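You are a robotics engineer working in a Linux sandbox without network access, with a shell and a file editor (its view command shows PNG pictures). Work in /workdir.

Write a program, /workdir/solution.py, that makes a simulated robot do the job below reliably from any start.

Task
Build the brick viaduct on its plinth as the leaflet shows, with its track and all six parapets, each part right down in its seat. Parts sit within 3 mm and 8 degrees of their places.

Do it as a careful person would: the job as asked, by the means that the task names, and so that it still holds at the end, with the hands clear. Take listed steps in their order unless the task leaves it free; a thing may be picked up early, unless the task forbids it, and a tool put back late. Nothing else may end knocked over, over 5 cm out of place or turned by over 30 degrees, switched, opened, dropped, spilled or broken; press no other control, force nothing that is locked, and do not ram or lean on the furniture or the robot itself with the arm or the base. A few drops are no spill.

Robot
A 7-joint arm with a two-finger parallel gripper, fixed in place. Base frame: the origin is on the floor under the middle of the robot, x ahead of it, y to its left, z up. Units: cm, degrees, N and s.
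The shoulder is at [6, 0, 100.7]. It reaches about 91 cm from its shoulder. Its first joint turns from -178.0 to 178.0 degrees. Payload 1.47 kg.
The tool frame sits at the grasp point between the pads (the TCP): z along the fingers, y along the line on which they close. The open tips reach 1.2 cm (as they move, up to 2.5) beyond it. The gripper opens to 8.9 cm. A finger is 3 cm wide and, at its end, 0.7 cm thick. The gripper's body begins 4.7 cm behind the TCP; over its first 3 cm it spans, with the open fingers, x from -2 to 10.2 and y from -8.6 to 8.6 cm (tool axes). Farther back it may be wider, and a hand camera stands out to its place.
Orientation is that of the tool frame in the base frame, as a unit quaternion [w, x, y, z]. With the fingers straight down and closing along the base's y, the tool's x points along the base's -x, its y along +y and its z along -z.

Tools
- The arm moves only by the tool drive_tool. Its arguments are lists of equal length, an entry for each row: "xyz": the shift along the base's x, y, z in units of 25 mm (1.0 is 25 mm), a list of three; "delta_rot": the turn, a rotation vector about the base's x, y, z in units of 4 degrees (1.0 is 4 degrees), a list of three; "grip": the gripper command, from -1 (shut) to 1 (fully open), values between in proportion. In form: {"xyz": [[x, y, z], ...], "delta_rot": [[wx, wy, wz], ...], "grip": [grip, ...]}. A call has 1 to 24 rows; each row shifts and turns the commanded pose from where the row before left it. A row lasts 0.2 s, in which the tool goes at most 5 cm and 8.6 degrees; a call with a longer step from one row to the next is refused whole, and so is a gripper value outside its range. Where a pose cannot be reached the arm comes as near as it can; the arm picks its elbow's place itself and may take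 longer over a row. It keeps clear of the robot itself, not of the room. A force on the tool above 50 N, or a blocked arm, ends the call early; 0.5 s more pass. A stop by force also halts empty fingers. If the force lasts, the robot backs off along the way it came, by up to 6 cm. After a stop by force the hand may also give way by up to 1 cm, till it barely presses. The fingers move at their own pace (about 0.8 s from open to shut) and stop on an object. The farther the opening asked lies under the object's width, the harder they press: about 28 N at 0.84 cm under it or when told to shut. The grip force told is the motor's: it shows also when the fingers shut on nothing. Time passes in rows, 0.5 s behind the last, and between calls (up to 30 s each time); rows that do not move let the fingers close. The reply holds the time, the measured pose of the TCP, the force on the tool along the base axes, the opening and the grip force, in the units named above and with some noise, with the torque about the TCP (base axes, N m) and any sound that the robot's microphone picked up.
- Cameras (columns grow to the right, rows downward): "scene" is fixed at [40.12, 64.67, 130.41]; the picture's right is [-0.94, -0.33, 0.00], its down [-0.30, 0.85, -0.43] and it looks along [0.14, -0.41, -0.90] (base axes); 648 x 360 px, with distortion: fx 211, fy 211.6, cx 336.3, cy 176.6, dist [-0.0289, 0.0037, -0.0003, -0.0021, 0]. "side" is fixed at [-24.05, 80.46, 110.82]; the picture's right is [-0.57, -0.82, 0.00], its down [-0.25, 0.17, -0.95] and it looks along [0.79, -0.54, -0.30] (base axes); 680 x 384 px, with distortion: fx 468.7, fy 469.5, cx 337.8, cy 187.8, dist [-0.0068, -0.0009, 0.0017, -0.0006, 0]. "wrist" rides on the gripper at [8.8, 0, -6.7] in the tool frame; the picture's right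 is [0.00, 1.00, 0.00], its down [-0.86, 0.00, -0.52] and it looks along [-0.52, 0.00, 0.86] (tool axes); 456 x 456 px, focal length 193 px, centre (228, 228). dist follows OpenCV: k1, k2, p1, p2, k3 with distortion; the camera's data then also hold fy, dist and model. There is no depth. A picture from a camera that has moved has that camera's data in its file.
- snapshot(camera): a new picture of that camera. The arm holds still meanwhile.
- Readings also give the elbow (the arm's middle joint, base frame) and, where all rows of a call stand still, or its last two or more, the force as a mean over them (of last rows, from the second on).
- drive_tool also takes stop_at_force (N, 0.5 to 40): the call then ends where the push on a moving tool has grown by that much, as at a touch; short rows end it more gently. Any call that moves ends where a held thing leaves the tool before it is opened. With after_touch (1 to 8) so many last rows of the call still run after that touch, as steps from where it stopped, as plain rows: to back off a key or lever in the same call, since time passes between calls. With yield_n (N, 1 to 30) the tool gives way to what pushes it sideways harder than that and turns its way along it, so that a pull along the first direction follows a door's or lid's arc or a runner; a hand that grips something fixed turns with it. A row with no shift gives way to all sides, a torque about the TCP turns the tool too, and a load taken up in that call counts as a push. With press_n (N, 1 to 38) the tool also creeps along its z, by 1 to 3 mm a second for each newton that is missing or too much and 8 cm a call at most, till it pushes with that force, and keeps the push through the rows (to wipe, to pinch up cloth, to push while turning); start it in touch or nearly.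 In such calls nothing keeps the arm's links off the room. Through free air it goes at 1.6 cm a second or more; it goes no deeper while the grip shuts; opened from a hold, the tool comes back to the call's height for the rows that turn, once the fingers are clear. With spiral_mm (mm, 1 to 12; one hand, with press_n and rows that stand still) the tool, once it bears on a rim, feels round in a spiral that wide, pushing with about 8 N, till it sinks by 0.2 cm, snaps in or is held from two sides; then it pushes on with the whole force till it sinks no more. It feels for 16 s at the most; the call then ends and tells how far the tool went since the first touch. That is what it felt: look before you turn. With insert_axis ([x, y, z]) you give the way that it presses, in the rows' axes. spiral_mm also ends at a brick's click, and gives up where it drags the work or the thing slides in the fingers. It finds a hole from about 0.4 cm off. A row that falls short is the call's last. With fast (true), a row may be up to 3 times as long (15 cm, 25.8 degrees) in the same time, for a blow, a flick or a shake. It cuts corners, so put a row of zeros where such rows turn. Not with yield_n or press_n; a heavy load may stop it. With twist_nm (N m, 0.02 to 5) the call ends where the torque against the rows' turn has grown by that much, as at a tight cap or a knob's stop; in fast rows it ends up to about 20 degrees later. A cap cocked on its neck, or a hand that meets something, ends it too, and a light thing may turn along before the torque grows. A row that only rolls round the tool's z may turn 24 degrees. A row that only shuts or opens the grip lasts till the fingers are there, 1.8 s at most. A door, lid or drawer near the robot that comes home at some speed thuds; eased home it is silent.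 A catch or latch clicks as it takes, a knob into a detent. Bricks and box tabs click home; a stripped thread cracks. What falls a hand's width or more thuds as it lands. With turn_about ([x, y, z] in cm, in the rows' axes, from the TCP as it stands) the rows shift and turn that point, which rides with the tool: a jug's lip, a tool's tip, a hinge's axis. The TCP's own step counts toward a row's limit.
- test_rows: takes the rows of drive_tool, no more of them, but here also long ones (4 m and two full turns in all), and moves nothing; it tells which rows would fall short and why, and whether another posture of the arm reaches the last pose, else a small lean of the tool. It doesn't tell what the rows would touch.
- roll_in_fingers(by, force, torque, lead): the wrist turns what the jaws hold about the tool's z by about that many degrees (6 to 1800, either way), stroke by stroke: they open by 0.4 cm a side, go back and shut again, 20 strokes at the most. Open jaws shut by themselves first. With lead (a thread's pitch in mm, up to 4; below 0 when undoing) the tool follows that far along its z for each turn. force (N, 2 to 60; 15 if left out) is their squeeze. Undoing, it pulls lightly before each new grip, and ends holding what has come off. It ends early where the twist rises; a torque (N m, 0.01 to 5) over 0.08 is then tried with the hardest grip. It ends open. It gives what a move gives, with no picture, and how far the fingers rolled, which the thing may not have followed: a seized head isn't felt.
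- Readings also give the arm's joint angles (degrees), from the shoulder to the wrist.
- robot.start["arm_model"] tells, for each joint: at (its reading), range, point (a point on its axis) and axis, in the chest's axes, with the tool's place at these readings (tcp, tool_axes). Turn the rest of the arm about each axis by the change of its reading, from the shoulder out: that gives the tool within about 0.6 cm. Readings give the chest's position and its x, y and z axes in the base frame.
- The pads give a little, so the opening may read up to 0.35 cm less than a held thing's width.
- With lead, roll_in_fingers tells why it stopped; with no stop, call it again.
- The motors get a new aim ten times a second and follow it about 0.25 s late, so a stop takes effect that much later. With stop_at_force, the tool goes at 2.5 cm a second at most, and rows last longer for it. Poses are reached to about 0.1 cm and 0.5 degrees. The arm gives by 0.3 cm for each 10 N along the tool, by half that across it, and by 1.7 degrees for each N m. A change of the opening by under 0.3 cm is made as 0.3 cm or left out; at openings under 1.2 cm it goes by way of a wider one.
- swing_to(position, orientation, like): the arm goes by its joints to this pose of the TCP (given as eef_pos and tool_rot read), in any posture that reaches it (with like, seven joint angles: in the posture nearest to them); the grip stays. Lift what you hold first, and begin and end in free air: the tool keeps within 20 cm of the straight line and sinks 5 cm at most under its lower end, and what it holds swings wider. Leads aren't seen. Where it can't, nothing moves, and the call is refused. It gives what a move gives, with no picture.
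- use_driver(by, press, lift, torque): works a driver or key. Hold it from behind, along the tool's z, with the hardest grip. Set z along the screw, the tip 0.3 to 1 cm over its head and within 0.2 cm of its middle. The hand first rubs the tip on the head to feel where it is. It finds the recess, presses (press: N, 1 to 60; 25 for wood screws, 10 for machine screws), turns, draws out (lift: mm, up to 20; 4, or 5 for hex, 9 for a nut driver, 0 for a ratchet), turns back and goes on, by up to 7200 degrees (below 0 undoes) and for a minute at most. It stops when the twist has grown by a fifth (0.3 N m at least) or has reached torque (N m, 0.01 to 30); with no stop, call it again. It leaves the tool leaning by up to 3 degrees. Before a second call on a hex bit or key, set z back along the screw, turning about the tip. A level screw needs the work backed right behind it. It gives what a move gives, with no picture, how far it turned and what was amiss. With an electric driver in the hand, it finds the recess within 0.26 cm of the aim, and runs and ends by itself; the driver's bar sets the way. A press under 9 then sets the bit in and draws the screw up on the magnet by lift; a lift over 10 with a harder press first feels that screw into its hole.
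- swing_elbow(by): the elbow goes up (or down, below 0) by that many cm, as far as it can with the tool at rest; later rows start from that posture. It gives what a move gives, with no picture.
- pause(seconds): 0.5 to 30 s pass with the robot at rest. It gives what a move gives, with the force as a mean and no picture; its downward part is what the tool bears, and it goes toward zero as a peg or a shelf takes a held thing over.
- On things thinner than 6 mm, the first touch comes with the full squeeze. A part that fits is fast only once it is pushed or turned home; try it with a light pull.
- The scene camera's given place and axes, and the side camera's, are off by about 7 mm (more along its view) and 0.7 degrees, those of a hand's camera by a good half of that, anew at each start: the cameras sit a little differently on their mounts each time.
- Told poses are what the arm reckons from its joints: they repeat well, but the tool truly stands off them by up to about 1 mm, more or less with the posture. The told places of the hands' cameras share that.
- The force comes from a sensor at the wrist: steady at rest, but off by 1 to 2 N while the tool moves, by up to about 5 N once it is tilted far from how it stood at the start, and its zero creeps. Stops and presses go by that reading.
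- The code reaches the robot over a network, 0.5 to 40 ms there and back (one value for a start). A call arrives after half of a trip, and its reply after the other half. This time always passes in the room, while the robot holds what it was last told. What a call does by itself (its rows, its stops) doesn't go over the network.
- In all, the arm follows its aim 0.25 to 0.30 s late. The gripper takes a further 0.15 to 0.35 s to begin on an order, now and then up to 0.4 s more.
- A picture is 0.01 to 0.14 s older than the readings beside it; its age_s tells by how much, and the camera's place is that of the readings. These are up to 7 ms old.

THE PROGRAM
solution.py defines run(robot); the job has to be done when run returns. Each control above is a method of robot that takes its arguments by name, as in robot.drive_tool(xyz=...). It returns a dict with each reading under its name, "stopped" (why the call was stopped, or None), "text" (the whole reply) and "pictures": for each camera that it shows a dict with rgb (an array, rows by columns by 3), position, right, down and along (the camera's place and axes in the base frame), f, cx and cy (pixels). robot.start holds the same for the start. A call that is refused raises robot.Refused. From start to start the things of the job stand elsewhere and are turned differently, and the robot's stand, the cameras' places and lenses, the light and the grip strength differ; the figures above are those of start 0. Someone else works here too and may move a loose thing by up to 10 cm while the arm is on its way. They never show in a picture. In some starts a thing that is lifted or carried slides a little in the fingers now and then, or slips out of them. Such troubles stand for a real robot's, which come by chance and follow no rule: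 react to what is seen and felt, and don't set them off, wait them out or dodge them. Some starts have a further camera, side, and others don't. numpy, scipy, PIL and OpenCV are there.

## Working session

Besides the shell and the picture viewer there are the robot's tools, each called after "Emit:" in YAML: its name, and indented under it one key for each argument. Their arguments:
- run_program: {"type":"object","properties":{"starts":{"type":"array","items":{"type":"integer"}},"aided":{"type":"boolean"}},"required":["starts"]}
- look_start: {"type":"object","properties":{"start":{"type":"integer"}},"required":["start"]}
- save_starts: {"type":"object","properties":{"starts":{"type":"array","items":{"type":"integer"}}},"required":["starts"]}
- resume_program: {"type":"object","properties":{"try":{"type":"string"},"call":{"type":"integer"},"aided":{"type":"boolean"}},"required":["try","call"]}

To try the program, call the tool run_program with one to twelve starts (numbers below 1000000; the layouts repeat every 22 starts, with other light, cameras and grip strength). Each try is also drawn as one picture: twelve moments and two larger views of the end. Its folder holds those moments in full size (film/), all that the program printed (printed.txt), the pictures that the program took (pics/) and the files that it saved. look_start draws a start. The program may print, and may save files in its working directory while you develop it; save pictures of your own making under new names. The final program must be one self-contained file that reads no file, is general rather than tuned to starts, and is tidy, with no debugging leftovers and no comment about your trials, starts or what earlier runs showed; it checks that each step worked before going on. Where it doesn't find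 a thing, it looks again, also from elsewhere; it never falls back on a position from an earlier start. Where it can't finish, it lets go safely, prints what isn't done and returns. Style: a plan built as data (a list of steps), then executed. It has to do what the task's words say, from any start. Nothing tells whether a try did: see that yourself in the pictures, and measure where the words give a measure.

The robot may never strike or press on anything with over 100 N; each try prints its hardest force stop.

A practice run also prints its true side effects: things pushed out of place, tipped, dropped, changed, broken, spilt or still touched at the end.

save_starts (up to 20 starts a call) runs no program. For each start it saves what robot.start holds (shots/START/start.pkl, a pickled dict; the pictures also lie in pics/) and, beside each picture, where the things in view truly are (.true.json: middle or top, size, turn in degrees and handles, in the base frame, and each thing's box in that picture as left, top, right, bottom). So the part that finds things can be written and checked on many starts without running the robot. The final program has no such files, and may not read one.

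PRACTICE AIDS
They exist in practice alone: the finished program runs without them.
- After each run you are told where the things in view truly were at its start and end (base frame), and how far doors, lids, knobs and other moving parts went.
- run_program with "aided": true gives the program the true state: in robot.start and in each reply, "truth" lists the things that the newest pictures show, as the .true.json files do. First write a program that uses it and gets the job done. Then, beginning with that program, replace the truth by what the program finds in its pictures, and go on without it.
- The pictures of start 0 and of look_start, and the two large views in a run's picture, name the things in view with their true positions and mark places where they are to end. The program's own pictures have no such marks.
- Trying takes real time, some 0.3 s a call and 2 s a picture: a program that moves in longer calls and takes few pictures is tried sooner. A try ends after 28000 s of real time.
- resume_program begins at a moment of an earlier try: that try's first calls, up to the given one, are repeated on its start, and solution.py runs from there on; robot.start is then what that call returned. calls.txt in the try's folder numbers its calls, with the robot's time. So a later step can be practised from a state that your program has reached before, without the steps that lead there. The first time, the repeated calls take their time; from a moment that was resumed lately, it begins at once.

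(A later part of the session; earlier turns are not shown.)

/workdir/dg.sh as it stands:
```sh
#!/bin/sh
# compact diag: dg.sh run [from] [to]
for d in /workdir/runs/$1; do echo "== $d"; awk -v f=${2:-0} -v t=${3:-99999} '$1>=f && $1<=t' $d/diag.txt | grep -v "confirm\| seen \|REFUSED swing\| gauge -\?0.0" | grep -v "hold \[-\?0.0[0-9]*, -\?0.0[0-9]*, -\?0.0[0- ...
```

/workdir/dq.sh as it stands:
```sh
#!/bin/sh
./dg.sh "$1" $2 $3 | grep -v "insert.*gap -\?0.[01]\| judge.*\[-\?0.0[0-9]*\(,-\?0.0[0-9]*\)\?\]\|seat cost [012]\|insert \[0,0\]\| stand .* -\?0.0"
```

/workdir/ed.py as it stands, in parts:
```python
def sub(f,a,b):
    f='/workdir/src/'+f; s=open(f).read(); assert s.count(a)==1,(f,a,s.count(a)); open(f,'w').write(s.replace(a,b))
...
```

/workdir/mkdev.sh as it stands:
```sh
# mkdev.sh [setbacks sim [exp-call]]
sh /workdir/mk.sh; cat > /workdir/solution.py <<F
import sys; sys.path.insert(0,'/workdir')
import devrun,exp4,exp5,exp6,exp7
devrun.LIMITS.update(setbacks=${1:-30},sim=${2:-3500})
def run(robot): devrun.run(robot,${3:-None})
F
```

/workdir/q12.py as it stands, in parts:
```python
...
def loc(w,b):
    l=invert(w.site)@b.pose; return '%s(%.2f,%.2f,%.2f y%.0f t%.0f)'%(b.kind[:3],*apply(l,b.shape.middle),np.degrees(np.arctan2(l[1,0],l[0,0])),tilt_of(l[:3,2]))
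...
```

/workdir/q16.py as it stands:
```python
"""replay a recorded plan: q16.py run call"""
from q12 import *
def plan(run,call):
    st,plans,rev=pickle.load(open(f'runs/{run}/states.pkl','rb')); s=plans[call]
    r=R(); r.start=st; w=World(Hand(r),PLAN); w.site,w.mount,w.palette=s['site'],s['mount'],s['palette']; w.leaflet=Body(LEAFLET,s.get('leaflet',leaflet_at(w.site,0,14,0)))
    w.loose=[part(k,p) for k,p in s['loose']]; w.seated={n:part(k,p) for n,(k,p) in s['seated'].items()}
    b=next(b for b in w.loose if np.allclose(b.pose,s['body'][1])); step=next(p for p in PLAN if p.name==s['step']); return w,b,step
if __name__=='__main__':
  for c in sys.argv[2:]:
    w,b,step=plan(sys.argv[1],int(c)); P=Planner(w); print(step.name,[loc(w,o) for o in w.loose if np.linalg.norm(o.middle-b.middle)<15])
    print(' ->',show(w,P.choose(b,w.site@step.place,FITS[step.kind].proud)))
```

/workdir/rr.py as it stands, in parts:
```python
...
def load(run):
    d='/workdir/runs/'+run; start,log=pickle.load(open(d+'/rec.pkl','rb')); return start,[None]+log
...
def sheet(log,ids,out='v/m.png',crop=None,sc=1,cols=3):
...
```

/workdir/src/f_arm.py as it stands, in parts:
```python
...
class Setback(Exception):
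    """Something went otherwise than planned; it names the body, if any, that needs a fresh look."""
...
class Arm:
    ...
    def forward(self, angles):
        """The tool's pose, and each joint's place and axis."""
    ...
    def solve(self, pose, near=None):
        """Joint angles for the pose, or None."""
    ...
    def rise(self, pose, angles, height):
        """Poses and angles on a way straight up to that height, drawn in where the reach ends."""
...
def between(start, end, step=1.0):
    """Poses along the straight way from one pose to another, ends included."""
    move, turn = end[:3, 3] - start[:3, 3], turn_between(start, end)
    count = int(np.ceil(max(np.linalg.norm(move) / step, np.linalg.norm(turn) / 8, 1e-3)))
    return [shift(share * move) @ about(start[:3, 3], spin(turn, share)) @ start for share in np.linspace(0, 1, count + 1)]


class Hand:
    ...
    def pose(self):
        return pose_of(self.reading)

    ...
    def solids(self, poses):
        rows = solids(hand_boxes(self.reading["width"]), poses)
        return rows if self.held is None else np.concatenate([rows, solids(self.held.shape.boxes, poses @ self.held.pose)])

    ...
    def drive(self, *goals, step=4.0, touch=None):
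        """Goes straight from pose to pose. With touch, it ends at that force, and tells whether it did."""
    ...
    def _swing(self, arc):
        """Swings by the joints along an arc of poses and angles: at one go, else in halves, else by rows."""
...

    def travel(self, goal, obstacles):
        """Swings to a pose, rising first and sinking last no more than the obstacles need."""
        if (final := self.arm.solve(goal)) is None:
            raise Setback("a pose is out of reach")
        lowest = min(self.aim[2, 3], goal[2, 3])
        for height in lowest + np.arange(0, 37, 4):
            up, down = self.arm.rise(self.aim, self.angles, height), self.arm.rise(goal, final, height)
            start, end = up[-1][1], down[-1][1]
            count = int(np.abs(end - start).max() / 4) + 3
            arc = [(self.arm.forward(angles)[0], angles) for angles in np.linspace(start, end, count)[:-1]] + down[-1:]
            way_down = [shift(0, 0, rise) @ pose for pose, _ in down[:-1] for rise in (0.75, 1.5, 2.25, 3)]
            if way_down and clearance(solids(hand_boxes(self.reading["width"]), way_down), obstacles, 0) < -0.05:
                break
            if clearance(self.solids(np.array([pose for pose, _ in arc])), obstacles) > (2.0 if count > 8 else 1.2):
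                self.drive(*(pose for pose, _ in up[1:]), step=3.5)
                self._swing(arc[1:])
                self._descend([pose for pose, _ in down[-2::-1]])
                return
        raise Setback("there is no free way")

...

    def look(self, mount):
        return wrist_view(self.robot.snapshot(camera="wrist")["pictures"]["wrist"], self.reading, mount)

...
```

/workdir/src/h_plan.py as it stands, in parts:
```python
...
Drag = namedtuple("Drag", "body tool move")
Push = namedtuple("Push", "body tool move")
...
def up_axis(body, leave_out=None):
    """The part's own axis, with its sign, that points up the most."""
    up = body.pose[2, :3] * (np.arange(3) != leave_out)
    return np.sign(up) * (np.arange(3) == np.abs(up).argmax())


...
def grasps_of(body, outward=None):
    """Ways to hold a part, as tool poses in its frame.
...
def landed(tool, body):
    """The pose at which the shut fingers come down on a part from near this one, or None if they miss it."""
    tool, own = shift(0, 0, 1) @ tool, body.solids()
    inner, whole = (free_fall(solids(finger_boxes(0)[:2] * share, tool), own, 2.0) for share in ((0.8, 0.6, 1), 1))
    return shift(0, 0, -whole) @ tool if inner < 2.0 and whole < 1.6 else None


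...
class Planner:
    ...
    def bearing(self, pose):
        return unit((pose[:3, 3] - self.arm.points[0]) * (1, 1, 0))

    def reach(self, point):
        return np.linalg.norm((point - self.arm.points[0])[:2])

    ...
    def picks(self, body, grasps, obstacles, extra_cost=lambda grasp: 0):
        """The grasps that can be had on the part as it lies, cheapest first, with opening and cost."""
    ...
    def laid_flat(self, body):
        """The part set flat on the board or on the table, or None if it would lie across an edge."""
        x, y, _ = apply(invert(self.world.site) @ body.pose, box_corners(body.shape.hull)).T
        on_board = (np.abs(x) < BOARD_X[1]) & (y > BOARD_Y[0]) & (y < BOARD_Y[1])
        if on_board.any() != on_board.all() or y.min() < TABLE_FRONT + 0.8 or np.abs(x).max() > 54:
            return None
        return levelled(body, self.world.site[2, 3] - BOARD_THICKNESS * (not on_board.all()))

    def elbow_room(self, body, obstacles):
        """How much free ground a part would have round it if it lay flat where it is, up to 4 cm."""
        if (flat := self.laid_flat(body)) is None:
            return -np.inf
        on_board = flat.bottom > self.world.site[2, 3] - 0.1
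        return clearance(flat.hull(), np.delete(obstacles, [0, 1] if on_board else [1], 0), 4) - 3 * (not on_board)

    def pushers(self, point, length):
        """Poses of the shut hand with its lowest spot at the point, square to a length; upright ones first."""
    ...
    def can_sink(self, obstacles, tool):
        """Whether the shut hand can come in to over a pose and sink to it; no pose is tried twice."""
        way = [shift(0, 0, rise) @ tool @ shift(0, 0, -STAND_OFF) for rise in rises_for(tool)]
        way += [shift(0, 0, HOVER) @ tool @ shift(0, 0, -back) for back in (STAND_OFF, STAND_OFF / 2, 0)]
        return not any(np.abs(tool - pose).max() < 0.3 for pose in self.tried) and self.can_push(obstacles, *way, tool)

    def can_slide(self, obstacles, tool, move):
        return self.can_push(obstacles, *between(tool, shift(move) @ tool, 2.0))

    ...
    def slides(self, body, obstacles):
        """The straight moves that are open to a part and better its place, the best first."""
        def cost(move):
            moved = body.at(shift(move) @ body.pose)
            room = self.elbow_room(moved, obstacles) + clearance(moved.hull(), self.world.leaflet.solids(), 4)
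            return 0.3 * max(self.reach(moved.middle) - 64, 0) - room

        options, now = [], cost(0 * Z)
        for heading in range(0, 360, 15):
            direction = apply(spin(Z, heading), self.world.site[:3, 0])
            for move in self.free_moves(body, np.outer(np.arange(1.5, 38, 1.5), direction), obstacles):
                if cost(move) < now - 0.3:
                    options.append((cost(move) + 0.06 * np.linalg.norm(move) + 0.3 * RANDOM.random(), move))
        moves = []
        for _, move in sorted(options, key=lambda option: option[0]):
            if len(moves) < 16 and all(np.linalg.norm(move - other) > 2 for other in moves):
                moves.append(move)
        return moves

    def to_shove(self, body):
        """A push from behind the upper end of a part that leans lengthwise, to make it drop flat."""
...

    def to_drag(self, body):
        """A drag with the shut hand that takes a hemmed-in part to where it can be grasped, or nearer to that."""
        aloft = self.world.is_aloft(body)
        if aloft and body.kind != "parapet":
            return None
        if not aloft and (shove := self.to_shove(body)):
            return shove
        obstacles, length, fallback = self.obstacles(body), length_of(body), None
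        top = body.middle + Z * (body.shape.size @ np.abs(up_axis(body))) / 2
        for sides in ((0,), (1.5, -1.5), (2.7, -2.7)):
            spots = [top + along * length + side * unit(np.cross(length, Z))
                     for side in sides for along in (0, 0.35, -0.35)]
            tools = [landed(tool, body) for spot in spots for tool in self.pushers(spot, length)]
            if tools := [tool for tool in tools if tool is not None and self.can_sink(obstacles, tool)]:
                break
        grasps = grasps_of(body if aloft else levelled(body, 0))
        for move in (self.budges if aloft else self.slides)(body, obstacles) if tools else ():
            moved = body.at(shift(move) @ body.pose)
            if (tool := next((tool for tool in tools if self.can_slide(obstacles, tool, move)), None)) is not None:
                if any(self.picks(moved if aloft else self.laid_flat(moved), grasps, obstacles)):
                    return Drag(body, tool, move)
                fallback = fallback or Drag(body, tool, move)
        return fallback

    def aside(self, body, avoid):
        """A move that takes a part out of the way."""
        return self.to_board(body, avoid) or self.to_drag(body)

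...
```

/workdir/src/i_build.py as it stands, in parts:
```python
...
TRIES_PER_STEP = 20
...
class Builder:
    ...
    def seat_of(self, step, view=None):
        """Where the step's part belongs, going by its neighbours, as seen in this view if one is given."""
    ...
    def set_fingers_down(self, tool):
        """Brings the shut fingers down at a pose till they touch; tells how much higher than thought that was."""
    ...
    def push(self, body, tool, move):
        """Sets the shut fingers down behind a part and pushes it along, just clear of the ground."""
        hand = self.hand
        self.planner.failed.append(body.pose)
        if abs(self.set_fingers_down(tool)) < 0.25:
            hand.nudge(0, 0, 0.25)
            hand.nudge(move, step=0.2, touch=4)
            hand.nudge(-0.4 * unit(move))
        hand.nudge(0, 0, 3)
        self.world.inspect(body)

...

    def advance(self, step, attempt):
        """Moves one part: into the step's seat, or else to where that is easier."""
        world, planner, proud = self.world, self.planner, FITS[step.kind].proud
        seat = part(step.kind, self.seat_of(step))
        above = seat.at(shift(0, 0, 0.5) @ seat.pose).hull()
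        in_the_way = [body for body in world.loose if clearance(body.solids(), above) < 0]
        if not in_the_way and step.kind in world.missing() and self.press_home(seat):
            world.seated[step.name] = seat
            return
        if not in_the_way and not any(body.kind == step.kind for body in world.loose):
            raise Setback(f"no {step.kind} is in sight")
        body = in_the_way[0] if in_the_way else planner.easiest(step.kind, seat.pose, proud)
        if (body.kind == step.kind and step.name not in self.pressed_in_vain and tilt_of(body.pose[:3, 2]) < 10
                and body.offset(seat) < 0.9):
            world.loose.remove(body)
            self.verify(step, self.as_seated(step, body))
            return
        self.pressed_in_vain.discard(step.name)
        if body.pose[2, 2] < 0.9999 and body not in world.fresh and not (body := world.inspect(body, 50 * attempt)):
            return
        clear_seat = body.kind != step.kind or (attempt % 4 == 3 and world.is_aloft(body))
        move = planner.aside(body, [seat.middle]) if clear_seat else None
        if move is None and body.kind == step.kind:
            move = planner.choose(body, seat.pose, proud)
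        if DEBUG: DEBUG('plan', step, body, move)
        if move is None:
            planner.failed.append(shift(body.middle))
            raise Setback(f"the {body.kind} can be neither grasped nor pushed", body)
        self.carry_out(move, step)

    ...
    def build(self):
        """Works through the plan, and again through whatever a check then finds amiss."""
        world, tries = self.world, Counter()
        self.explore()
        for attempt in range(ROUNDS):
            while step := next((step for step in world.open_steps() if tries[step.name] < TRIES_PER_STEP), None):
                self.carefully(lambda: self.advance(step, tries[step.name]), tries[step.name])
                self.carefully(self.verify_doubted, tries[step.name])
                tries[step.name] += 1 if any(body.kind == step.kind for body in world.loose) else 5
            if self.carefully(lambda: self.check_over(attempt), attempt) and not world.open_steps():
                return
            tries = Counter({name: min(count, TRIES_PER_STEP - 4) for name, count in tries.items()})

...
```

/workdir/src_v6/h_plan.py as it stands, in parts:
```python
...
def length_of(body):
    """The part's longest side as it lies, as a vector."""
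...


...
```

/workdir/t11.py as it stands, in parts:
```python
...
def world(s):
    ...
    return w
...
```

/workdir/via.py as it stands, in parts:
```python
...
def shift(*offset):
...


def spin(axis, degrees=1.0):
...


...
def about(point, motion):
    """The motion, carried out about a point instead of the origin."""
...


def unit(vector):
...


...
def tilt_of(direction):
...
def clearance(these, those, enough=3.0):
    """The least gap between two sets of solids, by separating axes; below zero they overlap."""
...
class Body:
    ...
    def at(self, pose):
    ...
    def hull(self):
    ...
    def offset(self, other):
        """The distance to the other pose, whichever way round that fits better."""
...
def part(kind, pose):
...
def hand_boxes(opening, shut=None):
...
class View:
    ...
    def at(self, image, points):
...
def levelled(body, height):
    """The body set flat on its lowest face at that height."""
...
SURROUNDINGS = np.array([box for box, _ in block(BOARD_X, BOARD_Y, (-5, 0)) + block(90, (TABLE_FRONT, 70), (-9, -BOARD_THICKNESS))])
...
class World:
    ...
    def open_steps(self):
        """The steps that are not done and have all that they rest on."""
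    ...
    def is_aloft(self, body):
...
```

```bash
cd /workdir && python - <<'E'
from ed import *
between('f_arm.py','    def travel(self, goal, obstacles):','    def look(self, mount):','''    def _gap_along(self, way, obstacles):
        poses = [pose for (start, _), (end, _) in itertools.pairwise(way) for pose in between(start, end, 0.75)]
        return clearance(solids(hand_boxes(self.reading["width"]), poses), obstacles) if poses else np.inf

    def _pace(self, way, obstacles):
        """The length of a row on a way; the hand strays from long ones where the way bends or the wrist spins."""
        spins = any(np.abs(after - before).max() > 12 for (_, before), (_, after) in itertools.pairwise(way))
        return 0.8 if spins or self._gap_along(way, obstacles) < 1.5 else 3.5

    def travel(self, goal, obstacles):
        """Swings to a pose, rising first and sinking last no more than the obstacles need."""
        if (final := self.arm.solve(goal)) is None:
            raise Setback("a pose is out of reach")
        lowest = min(self.aim[2, 3], goal[2, 3])
        for height in lowest + np.arange(0, 37, 4):
            up, down = self.arm.rise(self.aim, self.angles, height), self.arm.rise(goal, final, height)[::-1]
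            if self._gap_along(down, obstacles) < -0.05:
                break
            start, end = up[-1][1], down[0][1]
            count = int(np.abs(end - start).max() / 4) + 3
            arc = [(self.arm.forward(angles)[0], angles) for angles in np.linspace(start, end, count)[:-1]] + down[:1]
            if clearance(self.solids(np.array([pose for pose, _ in arc])), obstacles) > (2.0 if count > 8 else 1.2):
                self.drive(*(pose for pose, _ in up[1:]), step=self._pace(up, obstacles))
                self._swing(arc[1:])
                self._descend([pose for pose, _ in down[1:]], self._pace(down, obstacles))
                return
        raise Setback("there is no free way")

    def _descend(self, way, step):
        """Comes down by these poses; with a load the last two gently, as it may have slid or dropped."""
        gentle = way[-2:] if self.held is not None else []
        self.drive(*way[:len(way) - len(gentle)], step=step)
        if self.drive(*gentle, step=0.5, touch=6):
            raise Setback(f"the {self.held.kind} has met something on its way down", self.load)

''')
between('h_plan.py','    def to_drag(self, body):','    def aside(self, body, avoid):','''    def to_turn(self, body):
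        """A pull on the near end of a part that lies far out, to make it point at the robot: the hand leans that way."""
        outward, obstacles = self.bearing(body.pose), self.obstacles(body)
        length = length_of(body) * np.sign(length_of(body) @ outward)
        if self.reach(body.middle) < 68 or unit(length) @ outward > 0.85 or self.laid_flat(body) is None:
            return None
        inward, far_end = unit(np.cross(length, np.cross(length, outward))), body.middle + length / 2
        side = body.middle - 0.35 * length - inward * (body.shape.size @ np.abs(inward @ body.pose[:3, :3])) / 2
        for angle, back in itertools.product((30, 20, 12), (1.4, 2.2, 3.0)):
            turned = body.at(about(far_end, spin(unit(np.cross(inward, length)), angle)) @ body.pose)
            if self.elbow_room(turned, obstacles) > -2.8 and clearance(turned.hull(), obstacles[2:], 0.3) > 0.2:
                move = inward * (back - 0.8 + 0.8 * np.linalg.norm(length) * np.tan(np.radians(angle)))
                for tool in self.pushers(np.r_[side[:2], body.bottom + 0.2] - back * inward, length):
                    if self.can_sink(self.world.obstacles(), tool) and self.can_slide(obstacles, tool, move):
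                        return Push(body, tool, move)
        return None

    def draggers(self, body, obstacles):
        """Poses in which the shut hand can press on a part: on its middle line if it can, else on its edge."""
        length, tools = length_of(body), []
        top = body.middle + Z * (body.shape.size @ np.abs(up_axis(body))) / 2
        for side, along in itertools.product((0, 1.5, -1.5, 2.7, -2.7), (0, 0.35, -0.35)):
            poses = (landed(tool, body) for tool in self.pushers(top + along * length + side * unit(np.cross(length, Z)), length))
            tools += itertools.islice((tool for tool in poses if tool is not None and self.can_sink(obstacles, tool)), 5)
            if len(tools) > 14:
                break
        return tools

    def to_drag(self, body):
        """A drag or a push with the shut hand that takes a part to where it can be grasped, or nearer to that."""
        aloft = self.world.is_aloft(body)
        if aloft and body.kind != "parapet":
            return None
        if not aloft and (shove := self.to_shove(body)):
            return shove
        obstacles, fallback = self.obstacles(body), None
        tools, grasps = self.draggers(body, obstacles), grasps_of(body if aloft else levelled(body, 0))
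        moves = (self.budges if aloft else self.slides)(body, obstacles) if tools else ()
        drags = (next((Drag(body, tool, move) for tool in tools if self.can_slide(obstacles, tool, move)), None)
                 for move in moves)
        for drag in itertools.islice(filter(None, drags), 16):
            moved = body.at(shift(drag.move) @ body.pose)
            if any(self.picks(moved if aloft else self.laid_flat(moved), grasps, obstacles)):
                return drag
            fallback = fallback or drag
        return (None if aloft else self.to_turn(body)) or fallback

''')
sub('h_plan.py','if len(moves) < 16 and all(','if len(moves) < 40 and all(')
sub('i_build.py','if abs(self.set_fingers_down(tool)) < 0.25:','if -0.6 < self.set_fingers_down(tool) < 0.25:')
E
sh mk.sh; time python q16.py 033_start17 605 644 660; time python q16.py 033_start6 497 687; time python q16.py 033_start122 481 499 702 721 737; python q16.py 033_start201 533
```

```text
near middle parapet ['par(-7.90,3.65,3.05 y-1 t0)', 'par(1.71,3.73,3.05 y-3 t0)']
 -> par(-7.90,3.65,3.05 y-1 t0) drag [-15.9   4.3] t18
near middle parapet ['par(1.71,3.73,3.05 y-3 t0)', 'par(-7.78,4.75,2.49 y-1 t90)']
 -> par(-7.78,4.75,2.49 y-1 t90) drag [-19.5  -0. ] t18
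near middle parapet ['par(1.71,3.73,3.05 y-3 t0)', 'par(-7.77,4.73,2.49 y-1 t90)']
 -> par(1.71,3.73,3.05 y-3 t0) drag [0.  4.5] t18
near left parapet ['par(-1.69,3.61,3.03 y-0 t11)', 'par(-7.42,-3.65,3.05 y5 t0)']
 -> par(-7.42,-3.65,3.05 y5 t0) drag [ 1.6 -5.8] t26
near middle parapet ['par(-1.70,3.74,3.05 y0 t0)']
 -> par(-1.70,3.74,3.05 y0 t0) drag [-25.5   0. ] t10
near left parapet ['par(-10.94,3.65,3.05 y173 t0)', 'par(-1.71,3.25,3.05 y-1 t0)']
 -> par(-10.94,3.65,3.05 y173 t0) drag [-15.9   4.3] t18
near left parapet ['par(-1.71,3.25,3.05 y-1 t0)', 'par(-13.08,6.90,0.29 y-10 t90)']
 -> par(-1.71,3.25,3.05 y-1 t0) drag [2.3 3.9] t17
near middle parapet ['par(45.07,-5.36,-0.91 y109 t90)']
 -> par(45.07,-5.36,-0.91 y109 t90) drag [ 4.5 -7.8] t27
near middle parapet ['par(48.57,-17.32,-0.91 y109 t90)']
 -> par(48.57,-17.32,-0.91 y109 t90) drag [-4.4 -1.5] t18
near middle parapet ['par(49.20,-18.34,-0.91 y109 t90)']
 -> par(49.20,-18.34,-0.91 y109 t90) drag [-4.4 -1.5] t18
near left parapet ['par(-6.70,9.70,0.29 y4 t90)', 'par(1.83,3.66,3.05 y-2 t0)', 'par(-9.81,-3.56,3.05 y-4 t0)']
 -> par(-9.81,-3.56,3.05 y-4 t0) drag [ 1.6 -5.8] t10
real	0m21.563s
user	0m20.811s
sys	0m0.261s

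real	0m14.449s
user	0m14.317s
sys	0m0.150s

real	0m27.015s
user	0m26.699s
sys	0m0.108s
```

```bash
cd /workdir && python - <<'E'
from ed import *
sub('h_plan.py','if self.elbow_room(turned, obstacles) > -2.8 and clearance(turned.hull(), obstacles[2:], 0.3) > 0.2:','if self.laid_flat(turned) and clearance(turned.hull(), obstacles[len(SURROUNDINGS):]) > 0.2:')
E
sh mk.sh; awk '$1>=562 && $1<=665' runs/033_start201/diag.txt | grep -v "REFUSED\| seen " | sed 's/, /,/g' | cut -c1-150; awk '$1>=1100 && $1<=1400' runs/033_start201/diag.txt | grep -v "REFUSED\| seen \|confirm" | sed 's/, /,/g' | cut -c1-150 | head -30; python - <<'E'
from q16 import *
w,b,step=plan('033_start201',608); print(step.name,list(w.seated),[loc(w,o) for o in w.loose])
E
```

```text
 589  998    confirm tra(-8.33,-9.92,0.38 y-2 t0) [0.65,0.48,126.42] e[0.08,-0.12,-0.31] t6
 589  998    confirm par(-10.68,-2.69,5.02 y5 t14) [0.32,0.42,26.68] 
 589  998    confirm par(2.03,5.85,0.85 y175 t180) [0.15,0.62,28.32] e[0.03,-0.03,0.07] t180
 589  998    confirm par(-8.98,0.30,13.45 y-18 t87) [0.77,0.32,43.8] 
 589  998    confirm par(-2.60,-9.44,0.29 y160 t90) [0.49,0.63,25.6] e[0.01,0.07,0.0] t89
 589  998    confirm tra(6.64,-0.15,13.67 y-0 t17) [0.73,0.47,70.14] e[-0.06,-0.03,0.38] t0
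 608 1050    confirm tra(6.74,-0.07,13.31 y0 t0) [0.7,0.65,148.82] e[0.04,0.04,0.02] t0
 608 1050 PLAN left track tra(6.74,-0.07,13.31 y0 t0) None
 608 1050 !! the track can be neither grasped nor pushed
 617 1065    confirm tra(6.71,-0.06,13.24 y-0 t3) [0.71,0.65,107.99] e[0.01,0.06,-0.04] t0
 645 1106    confirm tra(-8.45,-10.02,1.34 y-1 t48) [0.8,0.49,68.68] e[-0.04,-0.22,0.66] t6
 662 1139    confirm tra(-8.32,-9.85,0.38 y-1 t180) [0.87,0.77,109.61] e[0.09,-0.05,-0.31] t6
 662 1139 PLAN left track tra(6.71,-0.06,13.24 y-0 t3) None
 662 1139 !! the track can be neither grasped nor pushed
1163 1963 PLAN left track tra(-8.34,-9.80,0.73 y-1 t9) seat cost 6.2 w2.5 o4.3 t20>20 sq1
1168 1978   sight [0.01,0.01,0.0] 0.74 e[0.06,0.02,0.05] t6
1176 1989   hold [-0.0,0.05,-0.01] [0.0,0.2,0.1] [1.17,0.76,1.08,0.98,0.85] e[0.01,0.09,0.02] t3
1179 1994   insert [0,0] gap 0.19 seat [0.0,-0.01]
1192 2010   judge tra(-6.72,-0.08,13.28 y0 t0) 0 [-0.28,0.01] e[0.08,0.02,0.09] t3
1192 2010 !! the left track is not right in its seat
1247 2101 PLAN left track tra(-6.75,-0.07,13.28 y-0 t4) seat cost 0.0 w2.5 o4.2 t0>4 sq1
1250 2109   sight [0.02,0.05,0.01] 0.51 e[0.0,0.06,0.2] t3
1253 2114 gauge -inf
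1255 2117 !! the fingers missed the track
1324 2228   judge tra(-6.74,0.21,13.28 y-0 t0) 0 [-0.29,-0.0] e[0.16,0.11,0.19] t3
1324 2228 !! the left track is not right in its seat
1388 2341 PLAN left track tra(-6.80,0.09,13.44 y-1 t2) seat cost 0.0 w2.5 o4.3 t0>2 sq1
1391 2349   sight [0.01,-0.02,-0.0] 0.59 e[0.12,0.0,0.35] t3
1394 2354 gauge -inf
1396 2357 !! the fingers missed the track
left track ['left abutment', 'right abutment', 'left pier', 'right pier', 'left arch', 'middle arch', 'right arch', 'middle deck', 'left deck', 'right deck', 'far right parapet'] ['tra(-8.33,-9.92,0.38 y-2 t0)', 'par(-6.70,9.70,0.29 y4 t90)', 'par(-9.61,-7.34,0.76 y1 t92)', 'par(2.12,10.78,0.29 y64 t90)', 'par(2.03,5.85,0.85 y175 t180)', 'par(-2.60,-9.44,0.29 y160 t90)', 'tra(6.74,-0.07,13.31 y0 t0)']
```

```bash
cd /workdir && python - <<'E'
from ed import *
sub('i_build.py','''        if (body.kind == step.kind and step.name not in self.pressed_in_vain and tilt_of(body.pose[:3, 2]) < 10
                and body.offset(seat) < 0.9):
''','''        if self.seems_seated(body, step):
''')
sub('i_build.py','''    def advance(self, step, attempt):
''','''    def seems_seated(self, body, step):
        """Whether a loose part is so near to a step's place that pressing on it may be all it needs."""
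        return (body.kind == step.kind and step.name not in self.pressed_in_vain and tilt_of(body.pose[:3, 2]) < 10
                and body.offset(part(step.kind, self.seat_of(step))) < 0.9)

    def next_step(self, tries):
        """The first open step that has tries left; one whose part seems to be in place goes ahead."""
        steps = [step for step in self.world.open_steps() if tries[step.name] < TRIES_PER_STEP]
        return max(steps, key=lambda step: any(self.seems_seated(body, step) for body in self.world.loose), default=None)

    def advance(self, step, attempt):
''')
sub('i_build.py','''            while step := next((step for step in world.open_steps() if tries[step.name] < TRIES_PER_STEP), None):
''','''            while step := self.next_step(tries):
''')
E
sh mkdev.sh 30 2600 exp7.main; python -c "import via"
```

```text
(no output)
```

Emit:
run_program:
  starts: [17,6,122,201]
  aided: true

```text
start 17: the program ran to its end; ended at 2426 s after 1422 calls; force stops 0; side effects: none; picture: runs/034_start17/film.png
truly, at the start (base frame, cm): viaduct abutment middle [25.0, 62.3, 81.6], turned -143.0 degrees; viaduct pier middle [23.6, 54.3, 80.6], turned 37.0 degrees; viaduct track middle [31.8, 23.3, 76.3], turned -45.0 degrees; viaduct abutment middle [31.5, 45.8, 81.6], turned -97.0 degrees; viaduct pier middle [19.1, 50.6, 80.6], turned -29.0 degrees; viaduct track middle [43.8, 11.3, 76.3], turned -45.0 degrees; viaduct arch middle [71.4, 14.8, 77.6], turned -45.0 degrees; deck slab middle [6.7, 43.9, 75.8], turned -33.0 degrees; parapet wall middle [71.9, -0.5, 76.2], turned 48.0 degrees; parapet wall middle [63.2, -10.2, 76.4], turned -45.0 degrees; viaduct arch middle [86.3, 3.9, 77.0], turned -51.0 degrees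; deck slab middle [14.3, 36.1, 75.8], turned -147.0 degrees; parapet wall middle [57.7, 1.0, 76.4], turned -45.0 degrees; parapet wall middle [66.0, -7.4, 76.4], turned -45.0 degrees; viaduct arch middle [78.9, -4.9, 77.0], turned 159.0 degrees; deck slab middle [23.3, 33.9, 75.8], turned 45.0 degrees
truly, at the end (base frame, cm): viaduct abutment middle [59.0, 18.0, 83.0], turned 135.0 degrees; viaduct pier middle [45.6, 31.5, 82.0], turned -45.0 degrees; viaduct track middle [53.6, 23.5, 88.5], turned -45.0 degrees; viaduct abutment middle [38.5, 38.6, 83.0], turned -45.0 degrees; viaduct pier middle [52.0, 25.1, 82.0], turned -45.0 degrees; viaduct track middle [44.1, 33.1, 88.5], turned -45.0 degrees; viaduct arch middle [42.5, 34.6, 85.2], turned -45.0 degrees; deck slab middle [48.9, 28.3, 87.8], turned -46.0 degrees; parapet wall middle [56.8, 23.5, 88.8], turned 135.0 degrees; parapet wall middle [53.6, 20.3, 88.8], turned 135.0 degrees; viaduct arch middle [55.2, 21.9, 85.2], turned 135.0 degrees; deck slab middle [42.5, 34.7, 87.8], turned 135.0 degrees; parapet wall middle [44.2, 36.3, 88.8], turned -45.0 degrees; parapet wall middle [50.5, 29.8, 88.8], turned -46.0 degrees; viaduct arch middle [48.9, 28.3, 85.2], turned 135.0 degrees; deck slab middle [55.2, 21.9, 87.8], turned 135.0 degrees
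the parapet has left the fingers
the parapet has left the fingers
the parapet has left the fingers
the parapet has left the fingers
the parapet has left the fingers
the parapet has left the fingers
calls 1422 sim 2426 real 1979 cpu 237

start 6: the program ran to its end; ended at 2600 s after 1467 calls; force stops 0; side effects: none; picture: runs/034_start6/film.png
truly, at the start (base frame, cm): viaduct abutment middle [16.9, 52.4, 81.6], turned 138.0 degrees; viaduct pier middle [16.7, 68.2, 80.6], turned -12.0 degrees; viaduct track middle [28.3, 33.9, 76.3], turned -45.0 degrees; viaduct abutment middle [28.1, 62.4, 81.6], turned 31.0 degrees; viaduct pier middle [27.4, 51.5, 80.6], turned 104.0 degrees; viaduct track middle [40.3, 21.9, 76.3], turned -45.0 degrees; viaduct arch middle [67.9, 25.5, 77.6], turned -45.0 degrees; deck slab middle [6.3, 60.2, 75.8], turned 22.0 degrees; parapet wall middle [51.3, 8.8, 76.4], turned -45.0 degrees; parapet wall middle [59.7, 0.4, 76.4], turned -45.0 degrees; viaduct arch middle [79.8, 12.8, 77.6], turned 41.0 degrees; deck slab middle [9.3, 46.9, 75.8], turned 39.0 degrees; parapet wall middle [68.9, 10.1, 76.0], turned -142.0 degrees; parapet wall middle [66.3, 2.0, 76.0], turned -46.0 degrees; viaduct arch middle [61.6, 12.7, 77.6], turned -144.0 degrees; deck slab middle [19.8, 44.5, 75.8], turned 45.0 degrees
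truly, at the end (base frame, cm): viaduct abutment middle [55.6, 28.6, 83.0], turned 135.0 degrees; viaduct pier middle [42.2, 42.0, 82.1], turned 135.0 degrees; viaduct track middle [50.1, 34.2, 88.5], turned -45.0 degrees; viaduct abutment middle [29.2, 55.0, 78.4], turned 135.0 degrees; viaduct pier middle [48.5, 35.7, 82.0], turned 135.0 degrees; viaduct track middle [19.3, 64.6, 75.6], turned -47.0 degrees; viaduct arch middle [38.7, 45.4, 82.0], turned -45.0 degrees; deck slab middle [45.4, 38.9, 87.8], turned -45.0 degrees; parapet wall middle [35.9, 51.4, 83.6], turned -45.0 degrees; parapet wall middle [45.3, 44.5, 77.7], turned -46.0 degrees; viaduct arch middle [51.7, 32.5, 85.2], turned -45.0 degrees; deck slab middle [34.6, 49.6, 82.7], turned -45.0 degrees; parapet wall middle [47.0, 40.6, 88.8], turned 135.0 degrees; parapet wall middle [53.4, 34.1, 88.8], turned -45.0 degrees; viaduct arch middle [45.4, 38.9, 85.2], turned 135.0 degrees; deck slab middle [51.7, 32.5, 87.8], turned 135.0 degrees
the left pier does not go into its seat
the track has left the fingers
the parapet has left the fingers
the parapet has left the fingers
the parapet has left the fingers
the left track is not right in its seat
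CAP
calls 1468 sim 2600 real 2199 cpu 482

start 122: the program ran to its end; ended at 2600 s after 1450 calls; force stops 0; side effects: none; picture: runs/034_start122/film.png
truly, at the start (base frame, cm): viaduct abutment middle [39.0, 37.9, 81.6], turned -54.0 degrees; viaduct pier middle [32.5, 44.7, 80.6], turned -137.0 degrees; viaduct track middle [38.9, 16.3, 76.3], turned -45.0 degrees; viaduct abutment middle [38.9, 47.4, 81.6], turned -45.0 degrees; viaduct pier middle [45.5, 43.2, 80.6], turned -140.0 degrees; viaduct track middle [50.9, 4.2, 76.3], turned -45.0 degrees; viaduct arch middle [78.5, 7.8, 77.6], turned -45.0 degrees; deck slab middle [28.8, 50.7, 75.8], turned -139.0 degrees; parapet wall middle [61.9, -8.9, 76.4], turned -45.0 degrees; parapet wall middle [70.3, -17.3, 76.4], turned -45.0 degrees; viaduct arch middle [84.2, -2.2, 77.6], turned 130.0 degrees; deck slab middle [24.4, 32.9, 75.8], turned 45.0 degrees; parapet wall middle [64.8, -6.1, 76.4], turned -45.0 degrees; parapet wall middle [84.0, -14.5, 74.3], turned 64.0 degrees; viaduct arch middle [71.5, 3.2, 77.6], turned 106.0 degrees; deck slab middle [30.4, 26.9, 75.8], turned 45.0 degrees
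truly, at the end (base frame, cm): viaduct abutment middle [66.1, 10.9, 83.0], turned 135.0 degrees; viaduct pier middle [59.1, 18.0, 82.0], turned 135.0 degrees; viaduct track middle [51.1, 26.0, 88.5], turned -45.0 degrees; viaduct abutment middle [45.6, 31.5, 83.0], turned -45.0 degrees; viaduct pier middle [52.7, 24.4, 82.0], turned 136.0 degrees; viaduct track middle [60.7, 16.4, 88.5], turned -45.0 degrees; viaduct arch middle [55.9, 21.2, 85.2], turned -45.0 degrees; deck slab middle [55.9, 21.2, 87.8], turned 135.0 degrees; parapet wall middle [51.1, 29.3, 88.8], turned -45.0 degrees; parapet wall middle [47.9, 26.0, 88.8], turned -45.0 degrees; viaduct arch middle [62.3, 14.9, 85.2], turned 135.0 degrees; deck slab middle [49.5, 27.7, 87.8], turned -45.0 degrees; parapet wall middle [58.9, 11.8, 77.7], turned -52.0 degrees; parapet wall middle [54.3, 19.6, 88.8], turned 135.0 degrees; viaduct arch middle [49.5, 27.6, 85.2], turned 135.0 degrees; deck slab middle [62.3, 14.9, 87.8], turned 135.0 degrees
the arch is not where it was
the parapet has left the fingers
the parapet has left the fingers
the fingers missed the parapet
the parapet can be neither grasped nor pushed
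the parapet can be neither grasped nor pushed
CAP
calls 1451 sim 2600 real 2012 cpu 250

start 201: the program ran to its end; ended at 2520 s after 1532 calls; force stops 0; side effects: none; picture: runs/034_start201/film.png
truly, at the start (base frame, cm): viaduct abutment middle [54.2, 14.2, 81.6], turned 30.0 degrees; viaduct pier middle [52.4, 1.9, 80.6], turned 13.0 degrees; viaduct track middle [34.0, -16.0, 76.3], turned -90.0 degrees; viaduct abutment middle [34.6, 29.5, 76.5], turned 30.0 degrees; viaduct pier middle [53.9, 8.1, 80.6], turned -94.0 degrees; viaduct track middle [34.0, -33.0, 76.3], turned -90.0 degrees; viaduct arch middle [51.4, -50.9, 77.6], turned -174.0 degrees; deck slab middle [31.3, 15.8, 75.8], turned -94.0 degrees; parapet wall middle [32.5, -50.1, 76.4], turned -90.0 degrees; parapet wall middle [33.8, -69.5, 74.8], turned -22.0 degrees; viaduct arch middle [56.0, -61.5, 77.6], turned -90.0 degrees; deck slab middle [35.5, 6.0, 75.8], turned 0.0 degrees; parapet wall middle [36.5, -50.1, 76.4], turned -90.0 degrees; parapet wall middle [36.5, -61.9, 76.4], turned -90.0 degrees; viaduct arch middle [47.4, -61.5, 77.6], turned 69.0 degrees; deck slab middle [37.5, -2.7, 75.8], turned -2.0 degrees
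truly, at the end (base frame, cm): viaduct abutment middle [49.5, -10.0, 83.0], turned -90.0 degrees; viaduct pier middle [49.6, -29.0, 82.0], turned 90.0 degrees; viaduct track middle [49.6, -31.3, 88.5], turned -90.0 degrees; viaduct abutment middle [49.5, -39.0, 83.0], turned 90.0 degrees; viaduct pier middle [49.6, -20.0, 82.0], turned -90.0 degrees; viaduct track middle [49.6, -17.7, 88.5], turned -90.0 degrees; viaduct arch middle [49.6, -15.5, 85.2], turned -90.0 degrees; deck slab middle [49.6, -33.6, 87.8], turned -90.0 degrees; parapet wall middle [51.9, -24.5, 88.8], turned -90.0 degrees; parapet wall middle [47.3, -15.5, 88.8], turned 90.0 degrees; viaduct arch middle [49.6, -33.5, 85.2], turned -90.0 degrees; deck slab middle [49.6, -15.5, 87.8], turned -90.0 degrees; parapet wall middle [47.3, -33.6, 88.8], turned 90.0 degrees; parapet wall middle [51.9, -15.5, 88.8], turned -90.0 degrees; viaduct arch middle [49.6, -24.5, 85.2], turned 90.0 degrees; deck slab middle [49.6, -24.5, 87.8], turned -90.0 degrees
the parapet has left the fingers
the parapet has left the fingers
the parapet has left the fingers
there is no free way
the parapet has left the fingers
the right track is not right in its seat
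calls 1532 sim 2520 real 2091 cpu 260
```

```bash
cd /workdir; ./dq.sh 034_start6 | grep -v judge | cut -c1-120 | head -60; python - <<'E'
import rr
for s in (6,17,122,201):
    st,log=rr.load('034_start%d'%s)
    print(s,[(c,l[2]['text'].split('heard: ')[1].split('\n')[0]) for c,l in enumerate(log) if l and not isinstance(l[2],str) and 'heard' in l[2]['text']])
E
```

```text
== /workdir/runs/034_start6
 111 198 insert [0,1] gap 1.96 seat [-0.01,-0.02]
 115 200 insert [0,2] gap 1.92 seat [-0.02,-0.01]
 119 203 insert [0,3] gap 1.88 seat [-0.02,-0.03]
 124 206 insert [0,4] gap 1.87 seat [-0.02,-0.02]
 128 209 insert [0,5] gap 1.89 seat [-0.0,-0.02]
 132 212 insert [0,6] gap 1.86 seat [-0.02,-0.0]
 137 215 insert [0,7] gap 1.91 seat [-0.01,-0.02]
 142 218 insert [0,8] gap 1.9 seat [-0.01,-0.01]
 146 221 insert [0,9] gap 1.89 seat [-0.01,-0.02]
 150 224 insert [0,10] gap 1.89 seat [-0.0,0.0]
 151 225 !! the left pier does not go into its seat
 158 235 hold [0.06,-0.01,1.98] [-0.0,1.4,-0.0] [0.86,0.77,0.88,0.76,0.64] e[0.07,-0.1,0.42] t0
 161 240 stand pie(-32.9,0.52,5.92 y120 t0) 0.47
 395 617 STOP the held thing left the tool; the commanded pose is now the measured one
 395 617 !! the track has left the fingers
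 457 711 P tra(-8.1,-10.58,0.38 y173 t0) seat cost 3.0 w2.5 o4.3 t0>0 sq1
 524 826 DROP over seat far middle parapet
 524 826 !! the parapet has left the fingers
 547 875 STOP stopped in row 6: the held thing left the tool; the commanded pose is now the measured one
 547 875 !! the parapet has left the fingers
 613 977 P par(-1.6,3.73,3.05 y-0 t0) drag [-25.5,0.0] t10
 636 1028 MISSING ['parapet']
 659 1074 MISSING ['parapet']
 659 1074 P par(26.2,-2.58,0.29 y83 t90) par(-33.00,-7.00,4.39 y-150 t90) cost 8.0 w1.7 o3.5 t20>70 sq1
 691 1128 MISSING ['parapet']
 701 1156 P par(-33.0,-6.96,4.39 y-39 t90) par(-33.00,-14.50,4.39 y-144 t90) cost 11.4 w0.6 o2.4 t0>0 sq1
 727 1198 MISSING ['parapet']
 737 1222 P par(-33.0,-14.34,4.39 y-100 t90) seat cost 6.4 w0.6 o2.4 t58>32 sq1
 749 1247 DROP over seat near left parapet
 749 1247 !! the parapet has left the fingers
 812 1371 P tra(-35.4,0.12,0.38 y-0 t0) seat cost 3.0 w2.5 o4.3 t0>0 sq1
 840 1419 !! the left track is not right in its seat
 851 1433 MISSING ['track','parapet']
 879 1488 MISSING ['parapet']
 899 1531 P tra(-36.6,-0.02,0.38 y-2 t0) seat cost 3.0 w2.5 o4.3 t0>0 sq1
 927 1578 !! the left track is not right in its seat
 938 1590 MISSING ['track','parapet']
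 966 1648 MISSING ['parapet']
 982 1694 MISSING ['parapet']
 991 1719 MISSING ['parapet']
1016 1766 !! the left track is not right in its seat
1027 1783 MISSING ['track','parapet']
1058 1832 MISSING ['parapet']
1074 1872 MISSING ['parapet']
1083 1902 MISSING ['parapet']
1108 1952 !! the left track is not right in its seat
1119 1970 MISSING ['track','parapet']
1148 2025 MISSING ['parapet']
1201 2123 !! the left track is not right in its seat
1212 2142 MISSING ['track']
1240 2188 MISSING ['parapet']
1289 2284 !! the left track is not right in its seat
1300 2295 MISSING ['track']
1353 2388 MISSING ['parapet']
1378 2438 !! the left track is not right in its seat
1389 2451 MISSING ['track']
1441 2550 MISSING ['parapet']
1466 2599 !! the left track is not right in its seat
6 [(395, 'thud'), (524, 'thud'), (749, 'thud')]
17 [(436, 'thud'), (507, 'thud'), (1153, 'thud')]
122 [(380, 'thud'), (435, 'thud')]
201 [(466, 'thud')]
```

```bash
cd /workdir && awk '$1>=100 && $1<=122' runs/034_start6/diag.txt | grep -v "REFUSED\| seen " | sed 's/, /,/g' | cut -c1-150; python rr.py 034_start6 100-112 614-626 744-752 | cut -c1-140; python - <<'E'
import rr
st,log=rr.load('034_start6')
rr.sheet(log,[104,108,157,626,740,752])
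E
```

```text
 104  193   hold [-0.07,0.0,0.0] [0.0,0.1,0.0] [0.86,0.34,0.38,0.52,0.74,0.61] e[0.02,-0.01,1.97] t0
 106  194   insert [0,0] gap 1.92 seat [-0.02,-0.02]
 108  195   hold [-0.01,0.0,0.0] [0.0,0.2,0.0] [0.88,0.29,0.31,0.5,0.85,0.63] e[0.03,-0.02,1.98] t0
 111  198   insert [0,1] gap 1.96 seat [-0.01,-0.02]
 113  199   hold [-0.01,0.01,0.01] [0.0,0.1,0.0] [0.94,0.4,0.41,0.58,0.91,0.69] e[-0.03,0.09,1.9] t1
 115  200   insert [0,2] gap 1.92 seat [-0.02,-0.01]
 117  201   hold [-0.01,-0.01,0.0] [0.0,0.1,-0.0] [0.9,0.28,0.37,0.55,0.85,0.66] e[-0.08,-0.03,1.88] t1
 119  203   insert [0,3] gap 1.88 seat [-0.02,-0.03]
 121  204   hold [0.03,-0.0,0.01] [0.0,0.2,0.0] [0.89,0.34,0.51,0.82,0.87,0.65] e[-0.02,-0.07,1.83] t0
100 drive d[-0.45, -2.87, 16.0] n6 g3.60  t187 [16.22, 65.24, 101.66] w 4.87 28.0 F [-0.2, 0.1, -1.2]  
101 swing  t189 [42.11, 41.95, 101.67] w 4.87 27.9 F [-0.1, 0.2, -0.7]  
102 drive d[0.0, 0.0, -8.26] n3 g3.60  t190 [42.17, 42.01, 93.46] w 4.87 28.0 F [-0.2, 0.2, -0.6]  
103 drive d[0.0, 0.0, -6.0] n12 g3.60 6 t193 [42.18, 42.02, 87.53] w 4.87 0.2 F [-0.1, 0.3, -0.1]  
104 snapshot
105 drive d[0.03, -0.05, 0.0] n1 g3.60  t194 [42.18, 42.02, 87.54] w 4.87 28.4 F [0.1, 0.4, -0.1]  
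106 drive d[0.0, 0.0, -0.8] n3 g3.60 2.5 t194 [42.18, 41.99, 87.54] w 4.87 27.7 F [-0.1, 0.9, 0.2] stopped in row 2: the force on 
107 drive d[0.0, 0.0, -0.12] n1 g3.60  t195 [42.19, 42.0, 87.54] w 4.87 27.8 F [-0.5, 0.1, 2.3]  
108 snapshot
109 drive d[0.3, 0.26, 0.0] n1 g3.60  t196 [42.36, 42.09, 87.56] w 4.87 27.5 F [-3.7, -2.6, 4.7]  
110 drive d[0.12, 0.14, -0.14] n1 g3.60  t197 [42.43, 42.14, 87.57] w 4.87 27.9 F [-6.3, -5.7, 9.7]  
111 drive d[0.0, 0.0, -0.66] n3 g3.60 2.5 t198 [42.43, 42.15, 87.58] w 4.87 27.8 F [-2.6, -2.3, 3.4] stopped in row 3: the force on 
112 drive d[0.0, 0.0, -0.16] n1 g3.60  t199 [42.4, 42.17, 87.57] w 4.87 28.0 F [-5.1, -4.5, 7.4]  

614 swing  t986 [50.65, 42.2, 94.4] w 0.0 22.7 F [0.1, 0.1, 1.4]  
615 drive d[0.0, 0.0, -8.0] n11 g0.00  t989 [50.6, 42.16, 86.3] w 0.0 22.8 F [-0.2, 0.1, 0.6]  
616 drive d[-0.49, -0.49, -3.94] n11 g0.00 4 t991 [50.21, 41.68, 82.38] w 0.0 21.8 F [-0.1, -0.1, 0.5]  
617 drive d[0.0, 0.0, -2.0] n17 g0.00 2.5 t994 [50.17, 41.66, 81.31] w 0.0 21.7 F [-0.2, 0.5, 1.4] stopped in row 12: the force o 
618 drive d[0.0, 0.0, -0.1] n1 g0.00  t995 [50.19, 41.67, 81.3] w 0.0 22.2 F [-0.2, 0.6, 2.7]  
619 drive d[-8.48, 8.49, -0.0] n24 g0.00 15 t1000 [41.86, 50.09, 80.73] w 0.0 22.8 F [1.7, -1.1, 4.0]  
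620 drive d[-8.48, 8.49, -0.0] n24 g0.00 15 t1006 [33.32, 58.55, 80.18] w 0.0 23.1 F [-0.2, 0.1, 0.6]  
621 drive d[-1.06, 1.06, -0.0] n3 g0.00 15 t1007 [32.29, 59.57, 79.77] w 0.0 23.1 F [0.0, 0.0, 0.5]  
622 drive d[0.0, 0.0, 5.0] n2 g0.00  t1008 [32.29, 59.51, 84.71] w 0.0 22.6 F [-0.4, 0.3, 0.3]  
623 drive d[0.0, 0.0, 0.0] n1 g8.89  t1010 [32.3, 59.53, 84.74] w 8.87 0.0 F [-0.3, 0.1, 0.8]  
624 drive d[0.0, 0.0, 8.0] n3 g8.89  t1011 [32.31, 59.54, 92.62] w 8.87 0.0 F [-0.2, 0.1, 0.1]  
625 swing  t1014 [26.48, 61.3, 92.29] w 8.87 0.1 F [0.0, -0.2, 0.4]  
626 drive d[0.0, 0.0, -3.0] n1 g8.89  t1014 [26.4, 61.34, 89.22] w 8.87 0.0 F [-0.1, -0.3, 0.3]  

744 drive d[0.0, 0.0, 0.0] n1 g0.00  t1234 [10.26, 49.77, 80.76] w 0.56 27.2 F [-0.2, -0.2, 0.4]  
745 drive d[0.0, 0.0, 1.5] n4 g0.00 20 t1236 [10.27, 49.72, 82.25] w 0.56 27.3 F [-0.3, -0.1, 0.3]  
746 drive d[0.0, 0.0, 16.0] n6 g0.00  t1237 [10.28, 49.75, 98.28] w 0.56 27.1 F [-0.2, -0.4, 0.4]  
747 swing  t1243 [36.62, 42.33, 98.25] w 0.56 26.8 F [-0.4, 0.0, 0.4]  
748 drive d[0.0, 0.0, -4.02] n9 g0.00 6 t1246 [36.66, 42.33, 94.13] w 0.56 26.3 F [0.0, -0.2, 0.5]  
749 drive d[0.0, 0.0, 0.0] n1 g1.56  t1247 [36.66, 42.35, 94.24] w 1.61 0.1 F [-0.3, -0.3, 0.7]  
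750 drive d[0.0, 0.0, 0.0] n1 g1.61  t1247 [36.66, 42.34, 94.23] w 1.61 0.1 F [-0.2, -0.3, 0.7]  
751 drive d[-1.61, 1.37, 3.4] n4 g1.61  t1249 [34.98, 43.66, 97.56] w 1.61 0.0 F [-0.2, -0.3, 0.4]  
752 drive d[0.0, 0.0, 0.0] n1 g8.89  t1251 [34.97, 43.67, 97.59] w 8.87 0.1 F [-0.2, -0.2, 0.6]  
```

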